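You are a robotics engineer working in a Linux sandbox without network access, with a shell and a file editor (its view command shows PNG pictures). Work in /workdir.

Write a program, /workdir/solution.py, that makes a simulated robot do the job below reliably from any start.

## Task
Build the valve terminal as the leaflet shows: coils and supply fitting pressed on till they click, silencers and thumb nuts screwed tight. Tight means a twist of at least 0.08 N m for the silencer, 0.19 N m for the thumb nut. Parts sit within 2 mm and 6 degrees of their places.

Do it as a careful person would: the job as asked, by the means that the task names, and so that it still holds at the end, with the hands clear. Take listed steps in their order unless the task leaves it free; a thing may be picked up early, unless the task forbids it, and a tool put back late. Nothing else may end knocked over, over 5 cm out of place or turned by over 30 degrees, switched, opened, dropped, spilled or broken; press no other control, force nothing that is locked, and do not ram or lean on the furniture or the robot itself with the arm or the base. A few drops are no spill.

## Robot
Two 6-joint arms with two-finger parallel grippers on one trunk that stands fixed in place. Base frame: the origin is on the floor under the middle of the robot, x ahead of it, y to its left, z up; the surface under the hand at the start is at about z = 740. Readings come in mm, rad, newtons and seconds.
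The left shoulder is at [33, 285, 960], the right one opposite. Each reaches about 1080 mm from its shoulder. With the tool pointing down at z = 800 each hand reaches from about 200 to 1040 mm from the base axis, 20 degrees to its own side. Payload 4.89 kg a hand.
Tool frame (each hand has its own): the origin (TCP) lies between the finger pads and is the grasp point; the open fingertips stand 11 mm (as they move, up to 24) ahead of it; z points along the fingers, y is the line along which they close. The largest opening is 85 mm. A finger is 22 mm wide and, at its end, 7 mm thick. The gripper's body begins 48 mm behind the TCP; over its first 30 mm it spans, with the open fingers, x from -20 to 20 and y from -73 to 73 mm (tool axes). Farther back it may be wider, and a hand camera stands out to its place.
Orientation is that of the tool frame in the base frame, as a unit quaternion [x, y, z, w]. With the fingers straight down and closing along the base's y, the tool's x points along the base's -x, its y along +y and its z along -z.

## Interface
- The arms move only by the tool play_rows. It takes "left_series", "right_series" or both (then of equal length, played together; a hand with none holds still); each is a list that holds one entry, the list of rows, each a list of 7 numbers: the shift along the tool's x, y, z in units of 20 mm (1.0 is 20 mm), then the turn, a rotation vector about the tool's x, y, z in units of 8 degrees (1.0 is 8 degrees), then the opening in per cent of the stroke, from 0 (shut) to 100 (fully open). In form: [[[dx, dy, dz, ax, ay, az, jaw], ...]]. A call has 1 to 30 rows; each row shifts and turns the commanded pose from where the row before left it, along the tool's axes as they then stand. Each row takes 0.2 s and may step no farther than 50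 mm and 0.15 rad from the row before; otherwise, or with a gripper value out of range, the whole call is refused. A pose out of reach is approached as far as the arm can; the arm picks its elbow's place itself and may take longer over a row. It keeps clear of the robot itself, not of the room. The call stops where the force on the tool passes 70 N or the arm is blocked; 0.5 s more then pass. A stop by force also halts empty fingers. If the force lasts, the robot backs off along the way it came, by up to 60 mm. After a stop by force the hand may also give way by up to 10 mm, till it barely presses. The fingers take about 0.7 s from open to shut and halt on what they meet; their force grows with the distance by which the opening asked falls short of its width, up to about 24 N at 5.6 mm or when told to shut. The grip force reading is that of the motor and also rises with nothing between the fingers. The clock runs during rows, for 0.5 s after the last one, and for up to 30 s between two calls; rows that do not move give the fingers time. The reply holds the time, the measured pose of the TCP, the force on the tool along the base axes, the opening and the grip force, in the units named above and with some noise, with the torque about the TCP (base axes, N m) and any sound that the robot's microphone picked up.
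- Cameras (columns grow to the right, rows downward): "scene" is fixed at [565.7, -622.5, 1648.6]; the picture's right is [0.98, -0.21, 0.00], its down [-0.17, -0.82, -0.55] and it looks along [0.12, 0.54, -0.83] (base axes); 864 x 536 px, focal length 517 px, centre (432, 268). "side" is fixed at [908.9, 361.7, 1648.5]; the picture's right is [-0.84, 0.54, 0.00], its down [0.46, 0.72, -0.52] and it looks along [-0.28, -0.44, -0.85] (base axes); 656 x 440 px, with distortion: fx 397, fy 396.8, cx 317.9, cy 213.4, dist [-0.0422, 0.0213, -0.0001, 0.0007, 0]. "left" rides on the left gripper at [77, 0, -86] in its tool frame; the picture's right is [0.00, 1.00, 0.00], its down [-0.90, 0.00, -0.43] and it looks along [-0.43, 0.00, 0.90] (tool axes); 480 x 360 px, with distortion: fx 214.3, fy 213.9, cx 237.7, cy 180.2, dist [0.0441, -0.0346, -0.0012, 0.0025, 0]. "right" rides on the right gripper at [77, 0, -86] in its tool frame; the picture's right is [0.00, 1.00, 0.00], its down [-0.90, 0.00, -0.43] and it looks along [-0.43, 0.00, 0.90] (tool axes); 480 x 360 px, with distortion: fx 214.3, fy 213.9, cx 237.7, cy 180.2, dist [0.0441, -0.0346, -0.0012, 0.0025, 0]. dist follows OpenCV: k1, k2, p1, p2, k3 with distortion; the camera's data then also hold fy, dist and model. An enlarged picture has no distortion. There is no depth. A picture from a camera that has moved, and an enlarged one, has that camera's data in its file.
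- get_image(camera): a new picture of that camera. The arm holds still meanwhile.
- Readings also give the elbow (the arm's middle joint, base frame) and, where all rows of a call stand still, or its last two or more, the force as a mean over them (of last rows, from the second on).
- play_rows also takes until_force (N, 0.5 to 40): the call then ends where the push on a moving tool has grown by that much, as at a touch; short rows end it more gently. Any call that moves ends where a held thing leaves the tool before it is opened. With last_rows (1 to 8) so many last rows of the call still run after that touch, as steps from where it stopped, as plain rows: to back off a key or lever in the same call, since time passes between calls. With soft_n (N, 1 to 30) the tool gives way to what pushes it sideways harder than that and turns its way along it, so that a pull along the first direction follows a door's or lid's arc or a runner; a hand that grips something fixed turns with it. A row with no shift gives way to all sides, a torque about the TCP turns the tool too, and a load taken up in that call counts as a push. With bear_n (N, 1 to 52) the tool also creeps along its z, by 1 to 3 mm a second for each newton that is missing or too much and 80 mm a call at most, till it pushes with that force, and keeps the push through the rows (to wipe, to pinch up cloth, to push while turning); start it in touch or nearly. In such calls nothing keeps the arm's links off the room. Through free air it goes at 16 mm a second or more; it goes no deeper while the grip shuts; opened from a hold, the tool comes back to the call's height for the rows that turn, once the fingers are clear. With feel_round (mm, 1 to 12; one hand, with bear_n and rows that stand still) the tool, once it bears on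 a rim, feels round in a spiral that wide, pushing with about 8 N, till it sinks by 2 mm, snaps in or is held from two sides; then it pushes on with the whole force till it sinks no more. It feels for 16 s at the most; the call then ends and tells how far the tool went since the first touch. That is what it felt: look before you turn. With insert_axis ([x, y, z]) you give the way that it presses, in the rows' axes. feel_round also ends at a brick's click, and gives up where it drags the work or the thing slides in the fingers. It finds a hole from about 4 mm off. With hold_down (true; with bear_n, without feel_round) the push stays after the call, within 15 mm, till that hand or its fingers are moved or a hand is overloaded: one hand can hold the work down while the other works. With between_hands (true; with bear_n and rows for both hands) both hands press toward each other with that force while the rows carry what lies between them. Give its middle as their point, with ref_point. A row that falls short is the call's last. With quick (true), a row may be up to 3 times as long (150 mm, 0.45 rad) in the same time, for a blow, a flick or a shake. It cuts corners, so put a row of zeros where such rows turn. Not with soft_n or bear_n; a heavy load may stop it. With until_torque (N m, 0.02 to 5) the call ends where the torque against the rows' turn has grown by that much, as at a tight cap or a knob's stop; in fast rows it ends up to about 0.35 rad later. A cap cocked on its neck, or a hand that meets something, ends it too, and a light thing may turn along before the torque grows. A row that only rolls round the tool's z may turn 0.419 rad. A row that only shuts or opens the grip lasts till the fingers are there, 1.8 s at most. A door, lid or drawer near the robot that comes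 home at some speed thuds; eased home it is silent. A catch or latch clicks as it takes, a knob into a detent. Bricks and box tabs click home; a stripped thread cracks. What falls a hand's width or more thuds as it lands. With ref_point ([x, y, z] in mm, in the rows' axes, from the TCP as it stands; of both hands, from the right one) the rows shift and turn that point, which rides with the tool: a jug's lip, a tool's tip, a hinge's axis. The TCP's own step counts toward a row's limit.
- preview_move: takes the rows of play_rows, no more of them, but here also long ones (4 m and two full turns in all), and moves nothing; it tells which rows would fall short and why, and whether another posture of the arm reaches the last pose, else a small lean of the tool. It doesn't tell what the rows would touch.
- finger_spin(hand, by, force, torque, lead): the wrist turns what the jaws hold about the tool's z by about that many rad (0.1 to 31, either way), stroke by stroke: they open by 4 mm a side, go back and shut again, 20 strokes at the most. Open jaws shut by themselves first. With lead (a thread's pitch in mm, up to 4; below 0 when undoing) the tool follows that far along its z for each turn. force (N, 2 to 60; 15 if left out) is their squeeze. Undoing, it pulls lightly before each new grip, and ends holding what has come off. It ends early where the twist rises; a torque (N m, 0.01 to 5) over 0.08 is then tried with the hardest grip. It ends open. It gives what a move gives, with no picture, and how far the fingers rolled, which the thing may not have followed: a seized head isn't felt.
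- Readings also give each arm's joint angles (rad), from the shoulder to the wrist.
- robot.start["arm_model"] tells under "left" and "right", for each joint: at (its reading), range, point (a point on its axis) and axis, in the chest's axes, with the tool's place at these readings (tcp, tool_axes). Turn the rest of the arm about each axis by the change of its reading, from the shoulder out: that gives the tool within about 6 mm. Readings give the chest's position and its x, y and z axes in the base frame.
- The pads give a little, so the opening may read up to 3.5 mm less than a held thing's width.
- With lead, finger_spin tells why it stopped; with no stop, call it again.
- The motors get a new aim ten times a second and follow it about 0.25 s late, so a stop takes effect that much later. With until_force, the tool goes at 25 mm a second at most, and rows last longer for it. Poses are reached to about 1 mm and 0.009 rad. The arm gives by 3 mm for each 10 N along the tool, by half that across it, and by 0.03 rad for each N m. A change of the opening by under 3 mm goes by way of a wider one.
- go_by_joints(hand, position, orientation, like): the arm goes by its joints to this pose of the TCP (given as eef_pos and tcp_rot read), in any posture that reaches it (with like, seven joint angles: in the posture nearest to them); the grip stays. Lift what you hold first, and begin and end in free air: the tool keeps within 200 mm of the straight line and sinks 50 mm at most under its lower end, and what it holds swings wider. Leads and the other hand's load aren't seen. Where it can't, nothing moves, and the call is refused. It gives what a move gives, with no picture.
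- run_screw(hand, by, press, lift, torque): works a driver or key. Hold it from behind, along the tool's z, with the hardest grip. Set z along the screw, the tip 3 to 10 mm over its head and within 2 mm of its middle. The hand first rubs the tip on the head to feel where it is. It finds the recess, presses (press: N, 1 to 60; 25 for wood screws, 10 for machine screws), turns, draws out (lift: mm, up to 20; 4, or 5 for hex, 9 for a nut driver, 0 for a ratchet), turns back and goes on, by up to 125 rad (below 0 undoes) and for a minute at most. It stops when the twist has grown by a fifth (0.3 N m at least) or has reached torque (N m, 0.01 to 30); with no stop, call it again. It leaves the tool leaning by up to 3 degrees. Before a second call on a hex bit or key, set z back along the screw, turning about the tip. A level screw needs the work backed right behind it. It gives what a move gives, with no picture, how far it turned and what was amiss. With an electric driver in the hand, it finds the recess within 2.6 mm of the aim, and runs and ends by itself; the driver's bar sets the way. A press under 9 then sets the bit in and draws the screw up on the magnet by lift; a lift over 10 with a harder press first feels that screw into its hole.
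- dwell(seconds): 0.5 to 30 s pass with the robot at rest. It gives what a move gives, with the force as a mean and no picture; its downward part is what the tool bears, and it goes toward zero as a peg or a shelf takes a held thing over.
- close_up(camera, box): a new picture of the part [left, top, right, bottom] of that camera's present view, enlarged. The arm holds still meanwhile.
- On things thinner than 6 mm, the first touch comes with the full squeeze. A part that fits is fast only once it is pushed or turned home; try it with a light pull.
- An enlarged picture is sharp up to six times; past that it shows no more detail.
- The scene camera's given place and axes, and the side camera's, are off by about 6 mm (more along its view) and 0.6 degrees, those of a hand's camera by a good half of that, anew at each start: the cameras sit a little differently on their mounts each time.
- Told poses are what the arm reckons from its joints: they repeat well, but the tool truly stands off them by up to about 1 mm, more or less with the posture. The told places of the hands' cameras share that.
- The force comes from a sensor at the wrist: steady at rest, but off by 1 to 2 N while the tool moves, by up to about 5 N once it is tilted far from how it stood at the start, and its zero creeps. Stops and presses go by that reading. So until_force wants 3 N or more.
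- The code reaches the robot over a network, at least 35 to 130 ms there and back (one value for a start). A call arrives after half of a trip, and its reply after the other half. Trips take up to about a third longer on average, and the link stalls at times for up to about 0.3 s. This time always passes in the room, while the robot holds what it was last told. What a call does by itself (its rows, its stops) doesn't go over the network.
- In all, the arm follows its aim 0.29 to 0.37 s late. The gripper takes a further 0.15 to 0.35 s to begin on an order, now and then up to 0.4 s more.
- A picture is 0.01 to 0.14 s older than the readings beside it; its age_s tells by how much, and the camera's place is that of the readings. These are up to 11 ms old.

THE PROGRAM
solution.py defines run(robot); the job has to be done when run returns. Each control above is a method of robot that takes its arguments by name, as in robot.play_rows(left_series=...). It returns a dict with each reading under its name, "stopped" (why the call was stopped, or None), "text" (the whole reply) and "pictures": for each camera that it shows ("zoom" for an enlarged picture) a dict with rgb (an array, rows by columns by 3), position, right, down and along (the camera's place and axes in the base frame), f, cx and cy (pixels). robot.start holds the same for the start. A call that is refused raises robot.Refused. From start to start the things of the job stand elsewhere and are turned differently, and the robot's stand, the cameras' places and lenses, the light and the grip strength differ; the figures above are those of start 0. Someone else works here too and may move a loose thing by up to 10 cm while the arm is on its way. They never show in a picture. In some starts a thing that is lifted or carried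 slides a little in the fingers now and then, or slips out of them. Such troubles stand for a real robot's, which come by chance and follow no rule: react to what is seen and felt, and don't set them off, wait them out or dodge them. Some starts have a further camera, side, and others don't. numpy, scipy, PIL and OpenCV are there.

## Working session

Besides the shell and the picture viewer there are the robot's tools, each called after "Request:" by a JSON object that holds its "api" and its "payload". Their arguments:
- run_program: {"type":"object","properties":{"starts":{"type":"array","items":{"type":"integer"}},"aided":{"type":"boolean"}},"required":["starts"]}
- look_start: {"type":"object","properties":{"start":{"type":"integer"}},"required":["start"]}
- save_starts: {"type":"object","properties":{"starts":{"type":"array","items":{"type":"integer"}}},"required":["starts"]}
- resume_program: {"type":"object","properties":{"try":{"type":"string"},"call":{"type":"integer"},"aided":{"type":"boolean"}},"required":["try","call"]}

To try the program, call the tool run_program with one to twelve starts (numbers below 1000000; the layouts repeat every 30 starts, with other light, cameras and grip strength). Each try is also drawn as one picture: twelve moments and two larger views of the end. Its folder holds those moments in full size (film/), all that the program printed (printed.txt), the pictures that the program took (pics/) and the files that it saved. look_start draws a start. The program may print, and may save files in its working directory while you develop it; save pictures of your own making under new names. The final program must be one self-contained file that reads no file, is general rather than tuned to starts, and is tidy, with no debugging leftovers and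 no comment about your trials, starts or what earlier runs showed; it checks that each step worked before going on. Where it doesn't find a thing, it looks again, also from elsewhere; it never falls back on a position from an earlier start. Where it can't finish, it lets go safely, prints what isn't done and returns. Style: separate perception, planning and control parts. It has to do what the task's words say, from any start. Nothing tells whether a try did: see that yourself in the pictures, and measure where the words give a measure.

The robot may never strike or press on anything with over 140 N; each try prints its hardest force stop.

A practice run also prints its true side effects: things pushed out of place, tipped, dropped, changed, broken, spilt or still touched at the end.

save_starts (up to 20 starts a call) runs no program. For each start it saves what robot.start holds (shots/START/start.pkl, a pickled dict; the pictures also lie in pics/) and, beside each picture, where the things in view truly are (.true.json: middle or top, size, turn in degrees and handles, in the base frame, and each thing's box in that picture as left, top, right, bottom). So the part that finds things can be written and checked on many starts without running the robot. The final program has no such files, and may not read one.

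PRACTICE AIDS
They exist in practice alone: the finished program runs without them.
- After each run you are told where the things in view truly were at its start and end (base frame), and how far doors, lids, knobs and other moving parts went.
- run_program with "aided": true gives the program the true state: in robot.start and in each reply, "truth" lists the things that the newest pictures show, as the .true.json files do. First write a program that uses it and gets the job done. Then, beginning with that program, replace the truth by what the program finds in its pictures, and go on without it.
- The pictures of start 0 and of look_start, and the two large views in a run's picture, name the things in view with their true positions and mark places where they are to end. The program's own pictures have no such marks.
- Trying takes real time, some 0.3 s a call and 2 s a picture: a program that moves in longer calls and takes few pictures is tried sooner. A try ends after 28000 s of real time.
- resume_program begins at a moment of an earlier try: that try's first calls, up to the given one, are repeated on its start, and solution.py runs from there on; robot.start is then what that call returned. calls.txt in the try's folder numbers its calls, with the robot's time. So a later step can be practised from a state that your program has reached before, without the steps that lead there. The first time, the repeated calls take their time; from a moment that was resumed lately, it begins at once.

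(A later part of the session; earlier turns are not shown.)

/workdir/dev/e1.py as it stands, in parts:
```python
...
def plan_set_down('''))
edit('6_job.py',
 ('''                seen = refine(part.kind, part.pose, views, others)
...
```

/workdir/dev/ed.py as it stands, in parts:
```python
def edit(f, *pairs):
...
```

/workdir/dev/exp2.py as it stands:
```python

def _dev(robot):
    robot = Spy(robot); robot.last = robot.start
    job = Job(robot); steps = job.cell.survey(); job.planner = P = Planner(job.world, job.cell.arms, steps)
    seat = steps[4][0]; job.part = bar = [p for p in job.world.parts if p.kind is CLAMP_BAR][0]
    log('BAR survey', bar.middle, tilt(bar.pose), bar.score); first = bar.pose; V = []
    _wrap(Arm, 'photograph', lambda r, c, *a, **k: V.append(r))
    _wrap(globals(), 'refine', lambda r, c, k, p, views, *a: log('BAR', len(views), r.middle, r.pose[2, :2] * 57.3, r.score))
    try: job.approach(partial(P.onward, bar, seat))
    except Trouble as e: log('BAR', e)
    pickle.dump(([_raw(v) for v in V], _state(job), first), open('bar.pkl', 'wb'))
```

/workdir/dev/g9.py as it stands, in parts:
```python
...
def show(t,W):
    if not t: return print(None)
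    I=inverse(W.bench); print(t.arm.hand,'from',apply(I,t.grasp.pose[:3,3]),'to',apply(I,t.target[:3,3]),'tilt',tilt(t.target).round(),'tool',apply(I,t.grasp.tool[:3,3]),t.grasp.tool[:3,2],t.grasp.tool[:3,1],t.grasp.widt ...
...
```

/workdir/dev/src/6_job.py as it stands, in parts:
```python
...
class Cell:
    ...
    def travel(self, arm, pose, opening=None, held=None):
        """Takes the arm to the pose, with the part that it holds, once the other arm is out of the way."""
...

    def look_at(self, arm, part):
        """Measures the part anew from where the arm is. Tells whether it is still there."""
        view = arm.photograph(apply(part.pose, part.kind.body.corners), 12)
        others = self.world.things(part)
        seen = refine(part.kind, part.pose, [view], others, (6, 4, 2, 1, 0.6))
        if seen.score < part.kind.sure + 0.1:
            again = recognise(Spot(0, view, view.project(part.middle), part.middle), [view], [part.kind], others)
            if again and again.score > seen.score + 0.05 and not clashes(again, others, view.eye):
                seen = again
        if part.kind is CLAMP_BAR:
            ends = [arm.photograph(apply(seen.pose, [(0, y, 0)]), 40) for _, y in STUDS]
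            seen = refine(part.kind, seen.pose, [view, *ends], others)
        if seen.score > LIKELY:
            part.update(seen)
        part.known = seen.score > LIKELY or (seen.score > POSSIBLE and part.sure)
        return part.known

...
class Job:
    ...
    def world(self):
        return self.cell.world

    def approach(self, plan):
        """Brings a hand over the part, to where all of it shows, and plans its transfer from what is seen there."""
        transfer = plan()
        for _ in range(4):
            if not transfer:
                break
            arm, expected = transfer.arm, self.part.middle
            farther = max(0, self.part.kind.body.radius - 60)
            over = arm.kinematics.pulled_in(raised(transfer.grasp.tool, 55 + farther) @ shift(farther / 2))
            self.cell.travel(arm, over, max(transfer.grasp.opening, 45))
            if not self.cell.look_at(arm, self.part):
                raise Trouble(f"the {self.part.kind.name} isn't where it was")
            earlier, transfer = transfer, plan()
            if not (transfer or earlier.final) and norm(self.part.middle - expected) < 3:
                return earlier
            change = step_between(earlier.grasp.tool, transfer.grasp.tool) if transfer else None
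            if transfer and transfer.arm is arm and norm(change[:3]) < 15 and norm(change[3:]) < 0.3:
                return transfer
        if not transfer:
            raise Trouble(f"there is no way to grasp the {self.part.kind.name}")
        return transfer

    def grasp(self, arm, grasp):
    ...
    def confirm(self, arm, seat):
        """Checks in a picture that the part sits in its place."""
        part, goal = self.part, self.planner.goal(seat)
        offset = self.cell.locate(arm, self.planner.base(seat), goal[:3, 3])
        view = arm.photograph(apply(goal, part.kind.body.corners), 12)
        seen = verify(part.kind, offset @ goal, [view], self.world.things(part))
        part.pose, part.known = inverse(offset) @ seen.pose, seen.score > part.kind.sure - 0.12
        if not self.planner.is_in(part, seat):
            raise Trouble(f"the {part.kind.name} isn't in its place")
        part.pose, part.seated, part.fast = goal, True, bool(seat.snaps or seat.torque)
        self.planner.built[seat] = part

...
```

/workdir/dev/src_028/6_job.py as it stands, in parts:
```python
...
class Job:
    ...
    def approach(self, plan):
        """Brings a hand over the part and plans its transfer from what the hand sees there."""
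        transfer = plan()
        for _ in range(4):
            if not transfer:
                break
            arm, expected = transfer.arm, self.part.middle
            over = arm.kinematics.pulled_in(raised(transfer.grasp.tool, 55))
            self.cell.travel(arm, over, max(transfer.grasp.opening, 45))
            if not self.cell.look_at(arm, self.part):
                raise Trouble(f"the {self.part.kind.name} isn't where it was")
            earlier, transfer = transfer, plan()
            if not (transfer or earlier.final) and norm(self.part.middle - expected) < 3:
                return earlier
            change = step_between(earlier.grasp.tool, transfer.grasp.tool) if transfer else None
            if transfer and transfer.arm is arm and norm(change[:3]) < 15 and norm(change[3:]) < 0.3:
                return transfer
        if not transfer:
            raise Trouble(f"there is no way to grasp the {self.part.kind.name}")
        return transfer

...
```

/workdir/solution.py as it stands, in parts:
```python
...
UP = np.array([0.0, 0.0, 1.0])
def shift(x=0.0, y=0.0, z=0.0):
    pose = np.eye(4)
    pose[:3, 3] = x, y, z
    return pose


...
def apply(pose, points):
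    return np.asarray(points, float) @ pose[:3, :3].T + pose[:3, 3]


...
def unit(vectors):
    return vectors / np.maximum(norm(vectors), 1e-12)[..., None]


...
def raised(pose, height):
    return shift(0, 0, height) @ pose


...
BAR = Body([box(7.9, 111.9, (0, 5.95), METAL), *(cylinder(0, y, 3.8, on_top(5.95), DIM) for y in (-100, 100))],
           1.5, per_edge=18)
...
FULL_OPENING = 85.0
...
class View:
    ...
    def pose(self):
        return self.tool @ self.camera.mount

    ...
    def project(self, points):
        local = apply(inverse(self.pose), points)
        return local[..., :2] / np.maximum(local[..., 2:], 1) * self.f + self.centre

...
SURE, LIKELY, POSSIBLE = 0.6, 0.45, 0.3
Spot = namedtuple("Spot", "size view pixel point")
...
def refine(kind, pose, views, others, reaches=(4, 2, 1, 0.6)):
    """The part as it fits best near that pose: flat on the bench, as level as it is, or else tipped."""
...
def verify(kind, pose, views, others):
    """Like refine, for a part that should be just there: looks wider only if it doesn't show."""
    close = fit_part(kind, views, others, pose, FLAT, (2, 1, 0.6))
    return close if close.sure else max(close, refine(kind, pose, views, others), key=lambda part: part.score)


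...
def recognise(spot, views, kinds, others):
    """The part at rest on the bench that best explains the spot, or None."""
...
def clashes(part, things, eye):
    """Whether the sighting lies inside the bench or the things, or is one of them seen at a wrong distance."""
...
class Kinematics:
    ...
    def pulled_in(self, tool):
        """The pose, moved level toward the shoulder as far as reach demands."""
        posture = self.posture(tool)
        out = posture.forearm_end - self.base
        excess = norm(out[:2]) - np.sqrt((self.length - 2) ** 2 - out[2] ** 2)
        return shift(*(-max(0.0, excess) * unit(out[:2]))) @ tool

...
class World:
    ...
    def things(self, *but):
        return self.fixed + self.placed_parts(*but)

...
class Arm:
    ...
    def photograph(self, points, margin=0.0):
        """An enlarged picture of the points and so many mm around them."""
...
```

Request:
{"api": "run_program", "payload": {"starts": [189,177,108,121,192,67,107,175], "aided": true}}

```text
start 189: the program ran to its end; ended at 109 s after 61 calls; force stops 0; side effects: none; picture: runs/031_start189/film.png
truly, at the start (base frame, mm): seal plate middle [719.0, 330.0, 742.0], turned -107.0 degrees; blue valve middle [534.0, 48.0, 760.0], turned 166.0 degrees; seal plate middle [577.0, 289.0, 752.0], turned -90.0 degrees; red valve middle [809.0, 124.0, 760.0], turned 18.0 degrees; seal plate middle [593.0, 244.0, 753.0], turned -91.0 degrees; gold valve middle [727.0, 235.0, 760.0], turned 151.0 degrees; seal plate middle [577.0, 183.0, 752.0], turned -85.0 degrees; blue valve middle [797.0, 274.0, 760.0], turned 4.0 degrees; clamp bar middle [588.0, 11.0, 754.0], turned -90.0 degrees; solenoid coil middle [799.0, -214.0, 754.0],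 turned 177.0 degrees; solenoid coil middle [739.0, -242.0, 754.0], turned -175.0 degrees; solenoid coil middle [533.0, -251.0, 754.0], turned -156.0 degrees; solenoid coil middle [811.0, -299.0, 754.0], turned -79.0 degrees; silencer middle [687.0, -204.0, 761.0], turned 23.0 degrees; thumb nut middle [632.0, -8.0, 747.0], turned 165.0 degrees; silencer middle [825.0, -122.0, 761.0], turned -66.0 degrees
truly, at the end (base frame, mm): seal plate middle [719.0, 330.0, 742.0], turned -107.0 degrees; blue valve middle [534.0, 48.0, 760.0], turned 166.0 degrees; seal plate middle [577.0, 289.0, 752.0], turned -90.0 degrees; red valve middle [809.0, 124.0, 760.0], turned 18.0 degrees; seal plate middle [593.0, 244.0, 753.0], turned -91.0 degrees; gold valve middle [727.0, 235.0, 760.0], turned 151.0 degrees; seal plate middle [577.0, 183.0, 752.0], turned -85.0 degrees; blue valve middle [797.0, 274.0, 760.0], turned 4.0 degrees; clamp bar middle [588.0, 11.0, 754.0], turned -90.0 degrees; solenoid coil middle [799.0, -214.0, 754.0], turned 177.0 degrees; solenoid coil middle [739.0, -242.0, 754.0], turned -175.0 degrees; solenoid coil middle [533.0, -251.0, 754.0], turned -156.0 degrees; solenoid coil middle [811.0, -299.0, 754.0], turned -79.0 degrees; silencer middle [687.0, -204.0, 761.0], turned 23.0 degrees; thumb nut middle [632.0, -8.0, 747.0], turned 165.0 degrees; silencer middle [825.0, -122.0, 761.0], turned -66.0 degrees

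start 177: the program ran to its end; ended at 109 s after 60 calls; force stops 0; side effects: none; picture: runs/031_start177/film.png
truly, at the start (base frame, mm): seal plate middle [751.0, 355.0, 742.0], turned -115.0 degrees; blue valve middle [939.0, 308.0, 760.0], turned -162.0 degrees; seal plate middle [693.0, 289.0, 753.0], turned -83.0 degrees; red valve middle [986.0, 65.0, 760.0], turned 168.0 degrees; seal plate middle [649.0, 241.0, 744.0], turned -102.0 degrees; gold valve middle [996.0, 369.0, 760.0], turned -3.0 degrees; seal plate middle [677.0, 147.0, 742.0], turned -108.0 degrees; blue valve middle [823.0, 241.0, 760.0], turned -37.0 degrees; clamp bar middle [714.0, -18.0, 750.0], turned -72.0 degrees; solenoid coil middle [739.0, -196.0, 754.0], turned -94.0 degrees; solenoid coil middle [824.0, -242.0, 754.0], turned -81.0 degrees; solenoid coil middle [779.0, -312.0, 754.0], turned 114.0 degrees; solenoid coil middle [908.0, 12.0, 754.0], turned -158.0 degrees; silencer middle [781.0, -382.0, 761.0], turned 89.0 degrees; thumb nut middle [720.0, -313.0, 747.0], turned -174.0 degrees; silencer middle [909.0, -121.0, 761.0], turned 11.0 degrees
truly, at the end (base frame, mm): seal plate middle [751.0, 355.0, 742.0], turned -115.0 degrees; blue valve middle [939.0, 308.0, 760.0], turned -162.0 degrees; seal plate middle [693.0, 289.0, 753.0], turned -83.0 degrees; red valve middle [986.0, 65.0, 760.0], turned 168.0 degrees; seal plate middle [649.0, 241.0, 744.0], turned -102.0 degrees; gold valve middle [996.0, 369.0, 760.0], turned -3.0 degrees; seal plate middle [677.0, 147.0, 742.0], turned -108.0 degrees; blue valve middle [823.0, 241.0, 760.0], turned -37.0 degrees; clamp bar middle [714.0, -18.0, 750.0], turned -72.0 degrees;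 solenoid coil middle [739.0, -196.0, 754.0], turned -94.0 degrees; solenoid coil middle [824.0, -242.0, 754.0], turned -81.0 degrees; solenoid coil middle [779.0, -312.0, 754.0], turned 114.0 degrees; solenoid coil middle [908.0, 12.0, 754.0], turned -158.0 degrees; silencer middle [781.0, -382.0, 761.0], turned 89.0 degrees; thumb nut middle [720.0, -313.0, 747.0], turned -174.0 degrees; silencer middle [909.0, -121.0, 761.0], turned 11.0 degrees

start 108: the program ran to its end; ended at 121 s after 61 calls; force stops 0; side effects: none; picture: runs/031_start108/film.png
truly, at the start (base frame, mm): seal plate middle [535.0, 378.0, 742.0], turned -86.0 degrees; blue valve middle [478.0, 83.0, 760.0], turned -156.0 degrees; seal plate middle [554.0, 310.0, 753.0], turned -85.0 degrees; red valve middle [654.0, 207.0, 760.0], turned 116.0 degrees; seal plate middle [526.0, 261.0, 752.0], turned -85.0 degrees; gold valve middle [817.0, 323.0, 760.0], turned 95.0 degrees; seal plate middle [570.0, 113.0, 742.0], turned -114.0 degrees; blue valve middle [656.0, 324.0, 760.0], turned -91.0 degrees; clamp bar middle [572.0, -81.0, 748.0], turned -73.0 degrees; solenoid coil middle [611.0, -258.0, 754.0], turned 158.0 degrees; solenoid coil middle [796.0, -309.0, 754.0], turned -84.0 degrees; solenoid coil middle [493.0, -99.0, 754.0], turned 175.0 degrees; solenoid coil middle [680.0, -270.0, 754.0], turned 31.0 degrees; silencer middle [646.0, -175.0, 748.0], turned -91.0 degrees; thumb nut middle [677.0, -328.0, 747.0], turned 35.0 degrees; silencer middle [746.0, -115.0, 761.0], turned -76.0 degrees
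truly, at the end (base frame, mm): seal plate middle [535.0, 378.0, 742.0], turned -86.0 degrees; blue valve middle [478.0, 83.0, 760.0], turned -156.0 degrees; seal plate middle [554.0, 310.0, 753.0], turned -85.0 degrees; red valve middle [654.0, 207.0, 760.0], turned 116.0 degrees; seal plate middle [526.0, 261.0, 752.0], turned -85.0 degrees; gold valve middle [817.0, 323.0, 760.0], turned 95.0 degrees; seal plate middle [570.0, 113.0, 742.0], turned -114.0 degrees; blue valve middle [656.0, 324.0, 760.0], turned -91.0 degrees; clamp bar middle [572.0, -81.0, 748.0], turned -73.0 degrees; solenoid coil middle [611.0, -258.0, 754.0], turned 158.0 degrees; solenoid coil middle [796.0, -309.0, 754.0], turned -84.0 degrees; solenoid coil middle [493.0, -99.0, 754.0], turned 175.0 degrees; solenoid coil middle [680.0, -270.0, 754.0], turned 31.0 degrees; silencer middle [646.0, -175.0, 748.0], turned -91.0 degrees; thumb nut middle [677.0, -328.0, 747.0], turned 35.0 degrees; silencer middle [746.0, -115.0, 761.0], turned -76.0 degrees

start 121: the program ran to its end; ended at 113 s after 62 calls; force stops 0; side effects: none; picture: runs/031_start121/film.png
truly, at the start (base frame, mm): seal plate middle [583.0, 334.0, 742.0], turned -78.0 degrees; blue valve middle [640.0, -67.0, 760.0], turned 157.0 degrees; seal plate middle [596.0, 255.0, 753.0], turned -100.0 degrees; red valve middle [859.0, 272.0, 760.0], turned -114.0 degrees; seal plate middle [715.0, 198.0, 742.0], turned -72.0 degrees; gold valve middle [834.0, 12.0, 760.0], turned -10.0 degrees; seal plate middle [550.0, 143.0, 744.0], turned -91.0 degrees; blue valve middle [865.0, 180.0, 760.0], turned -121.0 degrees; clamp bar middle [560.0, -64.0, 750.0], turned -104.0 degrees; solenoid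 coil middle [840.0, -285.0, 754.0], turned 17.0 degrees; solenoid coil middle [540.0, -385.0, 754.0], turned 102.0 degrees; solenoid coil middle [656.0, -356.0, 754.0], turned 100.0 degrees; solenoid coil middle [838.0, -354.0, 754.0], turned -122.0 degrees; silencer middle [747.0, -316.0, 761.0], turned 171.0 degrees; thumb nut middle [826.0, -209.0, 747.0], turned 33.0 degrees; silencer middle [708.0, -297.0, 761.0], turned 121.0 degrees
truly, at the end (base frame, mm): seal plate middle [583.0, 334.0, 742.0], turned -78.0 degrees; blue valve middle [640.0, -67.0, 760.0], turned 157.0 degrees; seal plate middle [596.0, 255.0, 753.0], turned -100.0 degrees; red valve middle [859.0, 272.0, 760.0], turned -114.0 degrees; seal plate middle [715.0, 198.0, 742.0], turned -72.0 degrees; gold valve middle [834.0, 12.0, 760.0], turned -10.0 degrees; seal plate middle [550.0, 143.0, 744.0], turned -91.0 degrees; blue valve middle [865.0, 180.0, 760.0], turned -121.0 degrees; clamp bar middle [560.0, -64.0, 750.0], turned -104.0 degrees; solenoid coil middle [840.0, -285.0, 754.0], turned 17.0 degrees; solenoid coil middle [540.0, -385.0, 754.0], turned 102.0 degrees; solenoid coil middle [656.0, -356.0, 754.0], turned 100.0 degrees; solenoid coil middle [838.0, -354.0, 754.0], turned -122.0 degrees; silencer middle [747.0, -316.0, 761.0], turned 171.0 degrees; thumb nut middle [826.0, -209.0, 747.0], turned 33.0 degrees; silencer middle [708.0, -297.0, 761.0], turned 121.0 degrees

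start 192: the program ran to its end; ended at 117 s after 60 calls; force stops 0; side effects: none; picture: runs/031_start192/film.png
truly, at the start (base frame, mm): seal plate middle [796.0, 351.0, 742.0], turned -109.0 degrees; blue valve middle [917.0, 95.0, 760.0], turned 174.0 degrees; seal plate middle [703.0, 394.0, 753.0], turned -106.0 degrees; red valve middle [855.0, 416.0, 760.0], turned -71.0 degrees; seal plate middle [805.0, 297.0, 742.0], turned -91.0 degrees; gold valve middle [768.0, 201.0, 760.0], turned -7.0 degrees; seal plate middle [682.0, 211.0, 744.0], turned -71.0 degrees; blue valve middle [971.0, 378.0, 760.0], turned -82.0 degrees; clamp bar middle [661.0, 34.0, 750.0], turned -101.0 degrees; solenoid coil middle [862.0, -204.0, 754.0], turned 177.0 degrees; solenoid coil middle [688.0, -108.0, 754.0], turned -78.0 degrees; solenoid coil middle [936.0, -69.0, 754.0], turned -73.0 degrees; solenoid coil middle [741.0, -36.0, 754.0], turned 29.0 degrees; silencer middle [631.0, -180.0, 761.0], turned 86.0 degrees; thumb nut middle [736.0, -255.0, 747.0], turned -58.0 degrees; silencer middle [745.0, -144.0, 761.0], turned 127.0 degrees
truly, at the end (base frame, mm): seal plate middle [796.0, 351.0, 742.0], turned -109.0 degrees; blue valve middle [917.0, 95.0, 760.0], turned 174.0 degrees; seal plate middle [703.0, 394.0, 753.0], turned -106.0 degrees; red valve middle [855.0, 416.0, 760.0], turned -71.0 degrees; seal plate middle [805.0, 297.0, 742.0], turned -91.0 degrees; gold valve middle [768.0, 201.0, 760.0], turned -7.0 degrees; seal plate middle [682.0, 211.0, 744.0], turned -71.0 degrees; blue valve middle [971.0, 378.0, 760.0], turned -82.0 degrees; clamp bar middle [661.0, 34.0, 750.0], turned -101.0 degrees; solenoid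 coil middle [862.0, -204.0, 754.0], turned 177.0 degrees; solenoid coil middle [688.0, -108.0, 754.0], turned -78.0 degrees; solenoid coil middle [936.0, -69.0, 754.0], turned -73.0 degrees; solenoid coil middle [741.0, -36.0, 754.0], turned 29.0 degrees; silencer middle [631.0, -180.0, 761.0], turned 86.0 degrees; thumb nut middle [736.0, -255.0, 747.0], turned -58.0 degrees; silencer middle [745.0, -144.0, 761.0], turned 127.0 degrees

start 67: the program ran to its end; ended at 119 s after 61 calls; force stops 0; side effects: none; picture: runs/031_start67/film.png
truly, at the start (base frame, mm): seal plate middle [476.0, 258.0, 752.0], turned -84.0 degrees; blue valve middle [747.0, 192.0, 760.0], turned 78.0 degrees; seal plate middle [616.0, 100.0, 742.0], turned -95.0 degrees; red valve middle [604.0, 211.0, 760.0], turned -125.0 degrees; seal plate middle [489.0, 52.0, 742.0], turned -92.0 degrees; gold valve middle [419.0, -83.0, 760.0], turned 169.0 degrees; seal plate middle [521.0, 98.0, 752.0], turned -88.0 degrees; blue valve middle [660.0, 306.0, 760.0], turned 67.0 degrees; clamp bar middle [542.0, -135.0, 743.0], turned -86.0 degrees; solenoid coil middle [760.0, -409.0, 754.0], turned 95.0 degrees; solenoid coil middle [608.0, -416.0, 754.0], turned 64.0 degrees; solenoid coil middle [661.0, -408.0, 754.0], turned 20.0 degrees; solenoid coil middle [636.0, -480.0, 754.0], turned -100.0 degrees; silencer middle [516.0, -272.0, 761.0], turned 180.0 degrees; thumb nut middle [691.0, -148.0, 747.0], turned -118.0 degrees; silencer middle [426.0, -295.0, 761.0], turned 86.0 degrees
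truly, at the end (base frame, mm): seal plate middle [476.0, 258.0, 752.0], turned -84.0 degrees; blue valve middle [747.0, 192.0, 760.0], turned 78.0 degrees; seal plate middle [616.0, 100.0, 742.0], turned -95.0 degrees; red valve middle [604.0, 211.0, 760.0], turned -125.0 degrees; seal plate middle [489.0, 52.0, 742.0], turned -92.0 degrees; gold valve middle [419.0, -83.0, 760.0], turned 169.0 degrees; seal plate middle [521.0, 98.0, 752.0], turned -88.0 degrees; blue valve middle [660.0, 306.0, 760.0], turned 67.0 degrees; clamp bar middle [542.0, -135.0, 743.0], turned -86.0 degrees; solenoid coil middle [760.0, -409.0, 754.0], turned 95.0 degrees; solenoid coil middle [608.0, -416.0, 754.0], turned 64.0 degrees; solenoid coil middle [661.0, -408.0, 754.0], turned 20.0 degrees; solenoid coil middle [636.0, -480.0, 754.0], turned -100.0 degrees; silencer middle [516.0, -272.0, 761.0], turned 180.0 degrees; thumb nut middle [691.0, -148.0, 747.0], turned -118.0 degrees; silencer middle [426.0, -295.0, 761.0], turned 86.0 degrees

start 107: the program ran to its end; ended at 104 s after 60 calls; force stops 0; side effects: none; picture: runs/031_start107/film.png
truly, at the start (base frame, mm): seal plate middle [640.0, 440.0, 753.0], turned -92.0 degrees; blue valve middle [766.0, 449.0, 760.0], turned -152.0 degrees; seal plate middle [656.0, 402.0, 753.0], turned -93.0 degrees; red valve middle [867.0, 308.0, 760.0], turned 76.0 degrees; seal plate middle [752.0, 340.0, 742.0], turned -67.0 degrees; gold valve middle [896.0, 200.0, 760.0], turned 11.0 degrees; seal plate middle [606.0, 255.0, 742.0], turned -77.0 degrees; blue valve middle [1002.0, 480.0, 760.0], turned -112.0 degrees; clamp bar middle [658.0, 110.0, 754.0], turned -95.0 degrees; solenoid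 coil middle [912.0, -235.0, 754.0], turned 4.0 degrees; solenoid coil middle [696.0, -197.0, 754.0], turned -56.0 degrees; solenoid coil middle [884.0, -160.0, 754.0], turned 120.0 degrees; solenoid coil middle [698.0, -93.0, 754.0], turned -101.0 degrees; silencer middle [848.0, -117.0, 761.0], turned 167.0 degrees; thumb nut middle [877.0, 67.0, 747.0], turned -29.0 degrees; silencer middle [680.0, -50.0, 761.0], turned -11.0 degrees
truly, at the end (base frame, mm): seal plate middle [640.0, 440.0, 753.0], turned -92.0 degrees; blue valve middle [766.0, 449.0, 760.0], turned -152.0 degrees; seal plate middle [656.0, 402.0, 753.0], turned -93.0 degrees; red valve middle [867.0, 308.0, 760.0], turned 76.0 degrees; seal plate middle [752.0, 340.0, 742.0], turned -67.0 degrees; gold valve middle [896.0, 200.0, 760.0], turned 11.0 degrees; seal plate middle [606.0, 255.0, 742.0], turned -77.0 degrees; blue valve middle [1002.0, 480.0, 760.0], turned -112.0 degrees; clamp bar middle [658.0, 110.0, 754.0], turned -95.0 degrees; solenoid coil middle [912.0, -235.0, 754.0], turned 4.0 degrees; solenoid coil middle [696.0, -197.0, 754.0], turned -56.0 degrees; solenoid coil middle [884.0, -160.0, 754.0], turned 120.0 degrees; solenoid coil middle [698.0, -93.0, 754.0], turned -101.0 degrees; silencer middle [848.0, -117.0, 761.0], turned 167.0 degrees; thumb nut middle [877.0, 67.0, 747.0], turned -29.0 degrees; silencer middle [680.0, -50.0, 761.0], turned -11.0 degrees

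start 175: the program ran to its end; ended at 119 s after 62 calls; force stops 0; side effects: none; picture: runs/031_start175/film.png
truly, at the start (base frame, mm): seal plate middle [570.0, 345.0, 742.0], turned -90.0 degrees; blue valve middle [430.0, 372.0, 760.0], turned 11.0 degrees; seal plate middle [568.0, 294.0, 742.0], turned -100.0 degrees; red valve middle [649.0, 209.0, 760.0], turned -106.0 degrees; seal plate middle [521.0, 245.0, 752.0], turned -91.0 degrees; gold valve middle [661.0, 298.0, 760.0], turned 43.0 degrees; seal plate middle [532.0, 126.0, 742.0], turned -105.0 degrees; blue valve middle [741.0, 167.0, 760.0], turned -176.0 degrees; clamp bar middle [459.0, -20.0, 750.0], turned -108.0 degrees; solenoid coil middle [743.0, 13.0, 754.0], turned 58.0 degrees; solenoid coil middle [556.0, -13.0, 754.0], turned -107.0 degrees; solenoid coil middle [696.0, 113.0, 754.0], turned 93.0 degrees; solenoid coil middle [632.0, -346.0, 754.0], turned 131.0 degrees; silencer middle [667.0, -217.0, 761.0], turned -38.0 degrees; thumb nut middle [827.0, -306.0, 747.0], turned -132.0 degrees; silencer middle [531.0, -211.0, 761.0], turned 63.0 degrees
truly, at the end (base frame, mm): seal plate middle [570.0, 345.0, 742.0], turned -90.0 degrees; blue valve middle [430.0, 372.0, 760.0], turned 11.0 degrees; seal plate middle [568.0, 294.0, 742.0], turned -100.0 degrees; red valve middle [649.0, 209.0, 760.0], turned -106.0 degrees; seal plate middle [521.0, 245.0, 752.0], turned -91.0 degrees; gold valve middle [661.0, 298.0, 760.0], turned 43.0 degrees; seal plate middle [532.0, 126.0, 742.0], turned -105.0 degrees; blue valve middle [741.0, 167.0, 760.0], turned -176.0 degrees; clamp bar middle [459.0, -20.0, 750.0], turned -108.0 degrees; solenoid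 coil middle [743.0, 13.0, 754.0], turned 58.0 degrees; solenoid coil middle [556.0, -13.0, 754.0], turned -107.0 degrees; solenoid coil middle [696.0, 113.0, 754.0], turned 93.0 degrees; solenoid coil middle [632.0, -346.0, 754.0], turned 131.0 degrees; silencer middle [667.0, -217.0, 761.0], turned -38.0 degrees; thumb nut middle [827.0, -306.0, 747.0], turned -132.0 degrees; silencer middle [531.0, -211.0, 761.0], turned 63.0 degrees
```

```bash
cd /workdir; for d in runs/031_*; do echo $d; grep -E "BAR|CRASH|Error" $d/log.txt; done; python - <<'E'
import cv2, numpy as np,glob
ims=[cv2.resize(cv2.imread(sorted(glob.glob(d+'/*look.jpg'))[0]),(480,360)) for d in sorted(glob.glob('/workdir/runs/031_*')) if glob.glob(d+'/*look.jpg')]
while len(ims)<9: ims.append(0*ims[0])
cv2.imwrite('/workdir/v/a.png',np.vstack([np.hstack(ims[i:i+3]) for i in (0,3,6)]))
E
```

```text
runs/031_start107
BAR survey [658.7  109.78 750.22] 1.82 0.93
BAR 1 [657.61 109.14 750.69] [0.   1.16] 0.9
BAR 3 [657.48 109.1  751.17] [-0.    1.08] 0.88
runs/031_start108
BAR survey [571.18 -81.6  747.72] 51.55 0.75
BAR 1 [571.37 -81.06 747.69] [-44.87   0.07] 0.78
BAR 3 [571.13 -81.03 746.6 ] [-45.04  -0.38] 0.79
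runs/031_start121
BAR survey [560.95 -64.62 743.18] 0.53 0.92
BAR 1 [559.57 -64.07 743.18] [-0.   -0.53] 0.83
BAR 3 [559.5  -63.85 743.17] [-0.   -0.54] 0.76
runs/031_start175
BAR survey [459.85 -20.64 742.97] 0.0 0.86
BAR 1 [459.88 -18.89 742.97] [-0.   -0.01] 0.78
BAR 3 [459.97 -18.84 742.96] [-0.   -0.01] 0.76
runs/031_start177
BAR survey [712.91 -16.58 750.35] 1.5 0.71
BAR 1 [714.68 -18.63 746.13] [-0.    2.03] 0.94
BAR 3 [714.57 -18.61 746.64] [0.   2.31] 0.92
runs/031_start189
BAR survey [588.43  11.83 752.78] 0.18 0.92
BAR 1 [587.92  12.31 750.14] [-0.    1.23] 0.92
BAR 3 [587.84  12.21 750.59] [-0.    0.98] 0.9
runs/031_start192
BAR survey [662.15  33.65 748.29] 0.42 0.73
BAR 1 [661.17  32.92 746.88] [ 0.   -2.47] 0.94
BAR 3 [660.99  32.93 747.32] [ 0.   -2.62] 0.92
runs/031_start67
BAR survey [ 538.82 -133.1   750.2 ] 3.69 0.85
BAR 1 [ 541.7  -132.19  742.97] [0. 0.] 0.57
BAR 1 [ 541.88 -134.8   742.97] [0. 0.] 0.66
BAR 1 [ 541.88 -134.8   742.97] [0. 0.] 0.66
BAR 1 [ 541.88 -134.81  742.97] [0. 0.] 0.66
BAR 1 [ 541.08 -121.91  753.98] [0. 0.] 0.41
BAR 1 [ 541.7  -132.23  742.97] [0. 0.] 0.57
BAR 1 [ 541.92 -134.8   750.19] [-0.   3.7] 0.67
BAR 1 [ 541.74 -135.31  751.36] [-41.01   2.51] 0.59
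BAR 1 [ 541.36 -135.42  753.26] [-44.64  -2.84] 0.62
BAR 1 [ 537.52 -123.23  747.9 ] [-57.3   0. ] 0.43
BAR 1 [ 529.42 -110.27  747.9 ] [-57.3   0. ] 0.4
BAR 3 [ 541.91 -134.65  742.94] [0.   0.01] 0.62
```

View /workdir/v/a.png

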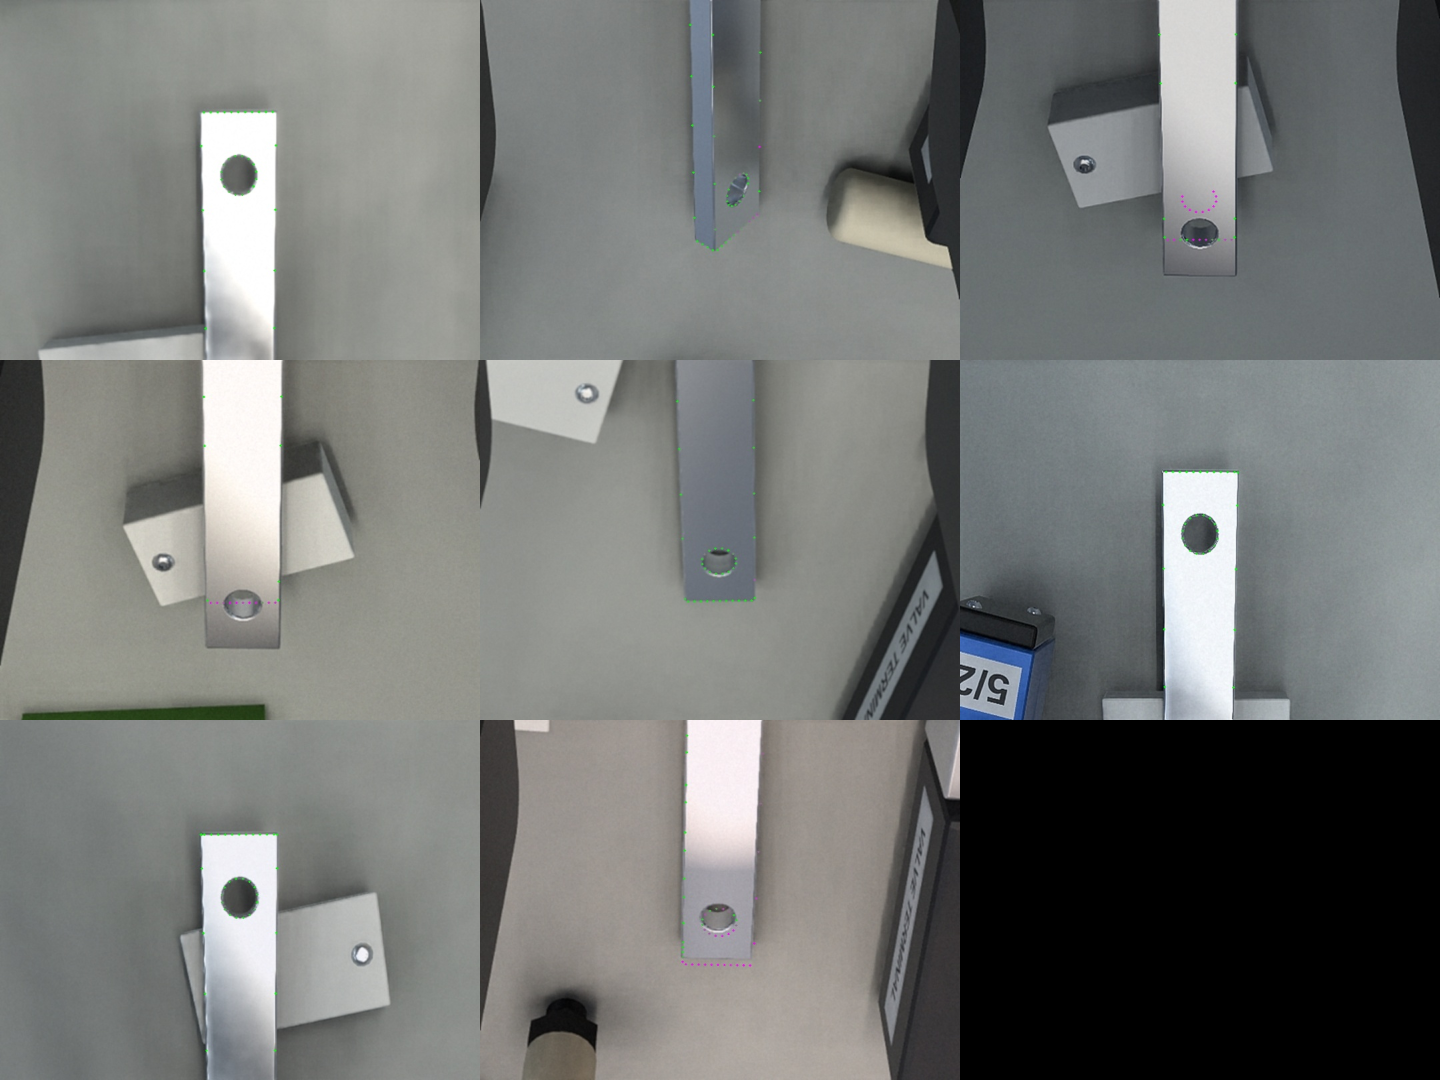

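```bash
cd /workdir/dev; cat > e.py <<'E'
from ed import edit
edit('6_job.py',
("""            farther = max(0, self.part.kind.body.radius - 60)
            over = arm.kinematics.pulled_in(raised(transfer.grasp.tool, 55 + farther) @ shift(farther / 2))
""","""            over = arm.kinematics.pulled_in(raised(transfer.grasp.tool, 55))
"""),
('''"""Brings a hand over the part, to where all of it shows, and plans its transfer from what is seen there."""''',
'''"""Brings a hand over the part and plans its transfer from what the hand sees there."""'''),
(("    def look_at(self", "        if seen.score > LIKELY:\n            part.update"),
'''    def portray(self, arm, body, pose):
        """Views of a part that lies under the hand. One view doesn't tell how high the bar's ends are,
        so it is seen from either side, and from far enough for both ends to show."""
        corners = apply(pose, body.corners)
        if body is not BAR:
            return [arm.photograph(corners, 12)]
        over, across, views = raised(arm.aim, 50) @ shift(25), unit(np.cross(pose[:3, 1], UP)), []
        for offset in (-55, 55):
            self.travel(arm, arm.kinematics.pulled_in(shift(*offset * across) @ over), FULL_OPENING)
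            views.append(arm.photograph(corners, 12))
        return views

    def look_at(self, arm, part):
        """Measures the part under the hand anew. Tells whether it is still there."""
        views, others = self.portray(arm, *part.placed), self.world.things(part)
        seen = refine(part.kind, part.pose, views, others, (6, 4, 2, 1, 0.6))
        if seen.score < part.kind.sure + 0.1:
            again = recognise(Spot(0, views[0], views[0].project(part.middle), part.middle), views, [part.kind], others)
            if again and again.score > seen.score + 0.05 and not clashes(again, others, views[0].eye):
                seen = again
'''),
("""        view = arm.photograph(apply(goal, part.kind.body.corners), 12)
        seen = verify(part.kind, offset @ goal, [view], self.world.things(part))
""","""        seen = verify(part.kind, offset @ goal, self.cell.portray(arm, part.kind.body, goal), self.world.things(part))
"""),
('''"""Checks in a picture that the part sits in its place."""''','''"""Checks by sight that the part sits in its place."""'''))
E
python e.py; cd /workdir; dev/mk.sh; cat dev/exp2.py >> solution.py
```

```text
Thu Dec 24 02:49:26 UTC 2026
```

Request:
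{"api": "run_program", "payload": {"starts": [189,177,108,121,67,175], "aided": true}}

```text
start 189: the program ran to its end; ended at 111 s after 62 calls; force stops 0; side effects: none; picture: runs/032_start189/film.png
truly, at the start (base frame, mm): seal plate middle [719.0, 330.0, 742.0], turned -107.0 degrees; blue valve middle [534.0, 48.0, 760.0], turned 166.0 degrees; seal plate middle [577.0, 289.0, 752.0], turned -90.0 degrees; red valve middle [809.0, 124.0, 760.0], turned 18.0 degrees; seal plate middle [593.0, 244.0, 753.0], turned -91.0 degrees; gold valve middle [727.0, 235.0, 760.0], turned 151.0 degrees; seal plate middle [577.0, 183.0, 752.0], turned -85.0 degrees; blue valve middle [797.0, 274.0, 760.0], turned 4.0 degrees; clamp bar middle [588.0, 11.0, 754.0], turned -90.0 degrees; solenoid coil middle [799.0, -214.0, 754.0], turned 177.0 degrees; solenoid coil middle [739.0, -242.0, 754.0], turned -175.0 degrees; solenoid coil middle [533.0, -251.0, 754.0], turned -156.0 degrees; solenoid coil middle [811.0, -299.0, 754.0], turned -79.0 degrees; silencer middle [687.0, -204.0, 761.0], turned 23.0 degrees; thumb nut middle [632.0, -8.0, 747.0], turned 165.0 degrees; silencer middle [825.0, -122.0, 761.0], turned -66.0 degrees
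truly, at the end (base frame, mm): seal plate middle [719.0, 330.0, 742.0], turned -107.0 degrees; blue valve middle [534.0, 48.0, 760.0], turned 166.0 degrees; seal plate middle [577.0, 289.0, 752.0], turned -90.0 degrees; red valve middle [809.0, 124.0, 760.0], turned 18.0 degrees; seal plate middle [593.0, 244.0, 753.0], turned -91.0 degrees; gold valve middle [727.0, 235.0, 760.0], turned 151.0 degrees; seal plate middle [577.0, 183.0, 752.0], turned -85.0 degrees; blue valve middle [797.0, 274.0, 760.0], turned 4.0 degrees; clamp bar middle [588.0, 11.0, 754.0], turned -90.0 degrees; solenoid coil middle [799.0, -214.0, 754.0], turned 177.0 degrees; solenoid coil middle [739.0, -242.0, 754.0], turned -175.0 degrees; solenoid coil middle [533.0, -251.0, 754.0], turned -156.0 degrees; solenoid coil middle [811.0, -299.0, 754.0], turned -79.0 degrees; silencer middle [687.0, -204.0, 761.0], turned 23.0 degrees; thumb nut middle [632.0, -8.0, 747.0], turned 165.0 degrees; silencer middle [825.0, -122.0, 761.0], turned -66.0 degrees

start 177: the program ran to its end; ended at 118 s after 66 calls; force stops 0; side effects: none; picture: runs/032_start177/film.png
truly, at the start (base frame, mm): seal plate middle [751.0, 355.0, 742.0], turned -115.0 degrees; blue valve middle [939.0, 308.0, 760.0], turned -162.0 degrees; seal plate middle [693.0, 289.0, 753.0], turned -83.0 degrees; red valve middle [986.0, 65.0, 760.0], turned 168.0 degrees; seal plate middle [649.0, 241.0, 744.0], turned -102.0 degrees; gold valve middle [996.0, 369.0, 760.0], turned -3.0 degrees; seal plate middle [677.0, 147.0, 742.0], turned -108.0 degrees; blue valve middle [823.0, 241.0, 760.0], turned -37.0 degrees; clamp bar middle [714.0, -18.0, 750.0], turned -72.0 degrees; solenoid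 coil middle [739.0, -196.0, 754.0], turned -94.0 degrees; solenoid coil middle [824.0, -242.0, 754.0], turned -81.0 degrees; solenoid coil middle [779.0, -312.0, 754.0], turned 114.0 degrees; solenoid coil middle [908.0, 12.0, 754.0], turned -158.0 degrees; silencer middle [781.0, -382.0, 761.0], turned 89.0 degrees; thumb nut middle [720.0, -313.0, 747.0], turned -174.0 degrees; silencer middle [909.0, -121.0, 761.0], turned 11.0 degrees
truly, at the end (base frame, mm): seal plate middle [751.0, 355.0, 742.0], turned -115.0 degrees; blue valve middle [939.0, 308.0, 760.0], turned -162.0 degrees; seal plate middle [693.0, 289.0, 753.0], turned -83.0 degrees; red valve middle [986.0, 65.0, 760.0], turned 168.0 degrees; seal plate middle [649.0, 241.0, 744.0], turned -102.0 degrees; gold valve middle [996.0, 369.0, 760.0], turned -3.0 degrees; seal plate middle [677.0, 147.0, 742.0], turned -108.0 degrees; blue valve middle [823.0, 241.0, 760.0], turned -37.0 degrees; clamp bar middle [714.0, -18.0, 750.0], turned -72.0 degrees; solenoid coil middle [739.0, -196.0, 754.0], turned -94.0 degrees; solenoid coil middle [824.0, -242.0, 754.0], turned -81.0 degrees; solenoid coil middle [779.0, -312.0, 754.0], turned 114.0 degrees; solenoid coil middle [908.0, 12.0, 754.0], turned -158.0 degrees; silencer middle [781.0, -382.0, 761.0], turned 89.0 degrees; thumb nut middle [720.0, -313.0, 747.0], turned -174.0 degrees; silencer middle [909.0, -121.0, 761.0], turned 11.0 degrees

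start 108: the program ran to its end; ended at 124 s after 62 calls; force stops 0; side effects: none; picture: runs/032_start108/film.png
truly, at the start (base frame, mm): seal plate middle [535.0, 378.0, 742.0], turned -86.0 degrees; blue valve middle [478.0, 83.0, 760.0], turned -156.0 degrees; seal plate middle [554.0, 310.0, 753.0], turned -85.0 degrees; red valve middle [654.0, 207.0, 760.0], turned 116.0 degrees; seal plate middle [526.0, 261.0, 752.0], turned -85.0 degrees; gold valve middle [817.0, 323.0, 760.0], turned 95.0 degrees; seal plate middle [570.0, 113.0, 742.0], turned -114.0 degrees; blue valve middle [656.0, 324.0, 760.0], turned -91.0 degrees; clamp bar middle [572.0, -81.0, 748.0], turned -73.0 degrees; solenoid coil middle [611.0, -258.0, 754.0], turned 158.0 degrees; solenoid coil middle [796.0, -309.0, 754.0], turned -84.0 degrees; solenoid coil middle [493.0, -99.0, 754.0], turned 175.0 degrees; solenoid coil middle [680.0, -270.0, 754.0], turned 31.0 degrees; silencer middle [646.0, -175.0, 748.0], turned -91.0 degrees; thumb nut middle [677.0, -328.0, 747.0], turned 35.0 degrees; silencer middle [746.0, -115.0, 761.0], turned -76.0 degrees
truly, at the end (base frame, mm): seal plate middle [535.0, 378.0, 742.0], turned -86.0 degrees; blue valve middle [478.0, 83.0, 760.0], turned -156.0 degrees; seal plate middle [554.0, 310.0, 753.0], turned -85.0 degrees; red valve middle [654.0, 207.0, 760.0], turned 116.0 degrees; seal plate middle [526.0, 261.0, 752.0], turned -85.0 degrees; gold valve middle [817.0, 323.0, 760.0], turned 95.0 degrees; seal plate middle [570.0, 113.0, 742.0], turned -114.0 degrees; blue valve middle [656.0, 324.0, 760.0], turned -91.0 degrees; clamp bar middle [572.0, -81.0, 748.0], turned -73.0 degrees; solenoid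 coil middle [611.0, -258.0, 754.0], turned 158.0 degrees; solenoid coil middle [796.0, -309.0, 754.0], turned -84.0 degrees; solenoid coil middle [493.0, -99.0, 754.0], turned 175.0 degrees; solenoid coil middle [680.0, -270.0, 754.0], turned 31.0 degrees; silencer middle [646.0, -175.0, 748.0], turned -91.0 degrees; thumb nut middle [677.0, -328.0, 747.0], turned 35.0 degrees; silencer middle [746.0, -115.0, 761.0], turned -76.0 degrees

start 121: the program ran to its end; ended at 118 s after 62 calls; force stops 0; side effects: none; picture: runs/032_start121/film.png
truly, at the start (base frame, mm): seal plate middle [583.0, 334.0, 742.0], turned -78.0 degrees; blue valve middle [640.0, -67.0, 760.0], turned 157.0 degrees; seal plate middle [596.0, 255.0, 753.0], turned -100.0 degrees; red valve middle [859.0, 272.0, 760.0], turned -114.0 degrees; seal plate middle [715.0, 198.0, 742.0], turned -72.0 degrees; gold valve middle [834.0, 12.0, 760.0], turned -10.0 degrees; seal plate middle [550.0, 143.0, 744.0], turned -91.0 degrees; blue valve middle [865.0, 180.0, 760.0], turned -121.0 degrees; clamp bar middle [560.0, -64.0, 750.0], turned -104.0 degrees; solenoid coil middle [840.0, -285.0, 754.0], turned 17.0 degrees; solenoid coil middle [540.0, -385.0, 754.0], turned 102.0 degrees; solenoid coil middle [656.0, -356.0, 754.0], turned 100.0 degrees; solenoid coil middle [838.0, -354.0, 754.0], turned -122.0 degrees; silencer middle [747.0, -316.0, 761.0], turned 171.0 degrees; thumb nut middle [826.0, -209.0, 747.0], turned 33.0 degrees; silencer middle [708.0, -297.0, 761.0], turned 121.0 degrees
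truly, at the end (base frame, mm): seal plate middle [583.0, 334.0, 742.0], turned -78.0 degrees; blue valve middle [640.0, -67.0, 760.0], turned 157.0 degrees; seal plate middle [596.0, 255.0, 753.0], turned -100.0 degrees; red valve middle [859.0, 272.0, 760.0], turned -114.0 degrees; seal plate middle [715.0, 198.0, 742.0], turned -72.0 degrees; gold valve middle [834.0, 12.0, 760.0], turned -10.0 degrees; seal plate middle [550.0, 143.0, 744.0], turned -91.0 degrees; blue valve middle [865.0, 180.0, 760.0], turned -121.0 degrees; clamp bar middle [560.0, -64.0, 750.0], turned -104.0 degrees; solenoid coil middle [840.0, -285.0, 754.0], turned 17.0 degrees; solenoid coil middle [540.0, -385.0, 754.0], turned 102.0 degrees; solenoid coil middle [656.0, -356.0, 754.0], turned 100.0 degrees; solenoid coil middle [838.0, -354.0, 754.0], turned -122.0 degrees; silencer middle [747.0, -316.0, 761.0], turned 171.0 degrees; thumb nut middle [826.0, -209.0, 747.0], turned 33.0 degrees; silencer middle [708.0, -297.0, 761.0], turned 121.0 degrees

start 67: the program ran to its end; ended at 134 s after 62 calls; force stops 0; side effects: none; picture: runs/032_start67/film.png
truly, at the start (base frame, mm): seal plate middle [476.0, 258.0, 752.0], turned -84.0 degrees; blue valve middle [747.0, 192.0, 760.0], turned 78.0 degrees; seal plate middle [616.0, 100.0, 742.0], turned -95.0 degrees; red valve middle [604.0, 211.0, 760.0], turned -125.0 degrees; seal plate middle [489.0, 52.0, 742.0], turned -92.0 degrees; gold valve middle [419.0, -83.0, 760.0], turned 169.0 degrees; seal plate middle [521.0, 98.0, 752.0], turned -88.0 degrees; blue valve middle [660.0, 306.0, 760.0], turned 67.0 degrees; clamp bar middle [542.0, -135.0, 743.0], turned -86.0 degrees; solenoid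 coil middle [760.0, -409.0, 754.0], turned 95.0 degrees; solenoid coil middle [608.0, -416.0, 754.0], turned 64.0 degrees; solenoid coil middle [661.0, -408.0, 754.0], turned 20.0 degrees; solenoid coil middle [636.0, -480.0, 754.0], turned -100.0 degrees; silencer middle [516.0, -272.0, 761.0], turned 180.0 degrees; thumb nut middle [691.0, -148.0, 747.0], turned -118.0 degrees; silencer middle [426.0, -295.0, 761.0], turned 86.0 degrees
truly, at the end (base frame, mm): seal plate middle [476.0, 258.0, 752.0], turned -84.0 degrees; blue valve middle [747.0, 192.0, 760.0], turned 78.0 degrees; seal plate middle [616.0, 100.0, 742.0], turned -95.0 degrees; red valve middle [604.0, 211.0, 760.0], turned -125.0 degrees; seal plate middle [489.0, 52.0, 742.0], turned -92.0 degrees; gold valve middle [419.0, -83.0, 760.0], turned 169.0 degrees; seal plate middle [521.0, 98.0, 752.0], turned -88.0 degrees; blue valve middle [660.0, 306.0, 760.0], turned 67.0 degrees; clamp bar middle [542.0, -135.0, 743.0], turned -86.0 degrees; solenoid coil middle [760.0, -409.0, 754.0], turned 95.0 degrees; solenoid coil middle [608.0, -416.0, 754.0], turned 64.0 degrees; solenoid coil middle [661.0, -408.0, 754.0], turned 20.0 degrees; solenoid coil middle [636.0, -480.0, 754.0], turned -100.0 degrees; silencer middle [516.0, -272.0, 761.0], turned 180.0 degrees; thumb nut middle [691.0, -148.0, 747.0], turned -118.0 degrees; silencer middle [426.0, -295.0, 761.0], turned 86.0 degrees

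start 175: the program ran to its end; ended at 129 s after 63 calls; force stops 0; side effects: none; picture: runs/032_start175/film.png
truly, at the start (base frame, mm): seal plate middle [570.0, 345.0, 742.0], turned -90.0 degrees; blue valve middle [430.0, 372.0, 760.0], turned 11.0 degrees; seal plate middle [568.0, 294.0, 742.0], turned -100.0 degrees; red valve middle [649.0, 209.0, 760.0], turned -106.0 degrees; seal plate middle [521.0, 245.0, 752.0], turned -91.0 degrees; gold valve middle [661.0, 298.0, 760.0], turned 43.0 degrees; seal plate middle [532.0, 126.0, 742.0], turned -105.0 degrees; blue valve middle [741.0, 167.0, 760.0], turned -176.0 degrees; clamp bar middle [459.0, -20.0, 750.0], turned -108.0 degrees; solenoid coil middle [743.0, 13.0, 754.0], turned 58.0 degrees; solenoid coil middle [556.0, -13.0, 754.0], turned -107.0 degrees; solenoid coil middle [696.0, 113.0, 754.0], turned 93.0 degrees; solenoid coil middle [632.0, -346.0, 754.0], turned 131.0 degrees; silencer middle [667.0, -217.0, 761.0], turned -38.0 degrees; thumb nut middle [827.0, -306.0, 747.0], turned -132.0 degrees; silencer middle [531.0, -211.0, 761.0], turned 63.0 degrees
truly, at the end (base frame, mm): seal plate middle [570.0, 345.0, 742.0], turned -90.0 degrees; blue valve middle [430.0, 372.0, 760.0], turned 11.0 degrees; seal plate middle [568.0, 294.0, 742.0], turned -100.0 degrees; red valve middle [649.0, 209.0, 760.0], turned -106.0 degrees; seal plate middle [521.0, 245.0, 752.0], turned -91.0 degrees; gold valve middle [661.0, 298.0, 760.0], turned 43.0 degrees; seal plate middle [532.0, 126.0, 742.0], turned -105.0 degrees; blue valve middle [741.0, 167.0, 760.0], turned -176.0 degrees; clamp bar middle [459.0, -20.0, 750.0], turned -108.0 degrees; solenoid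 coil middle [743.0, 13.0, 754.0], turned 58.0 degrees; solenoid coil middle [556.0, -13.0, 754.0], turned -107.0 degrees; solenoid coil middle [696.0, 113.0, 754.0], turned 93.0 degrees; solenoid coil middle [632.0, -346.0, 754.0], turned 131.0 degrees; silencer middle [667.0, -217.0, 761.0], turned -38.0 degrees; thumb nut middle [827.0, -306.0, 747.0], turned -132.0 degrees; silencer middle [531.0, -211.0, 761.0], turned 63.0 degrees
```

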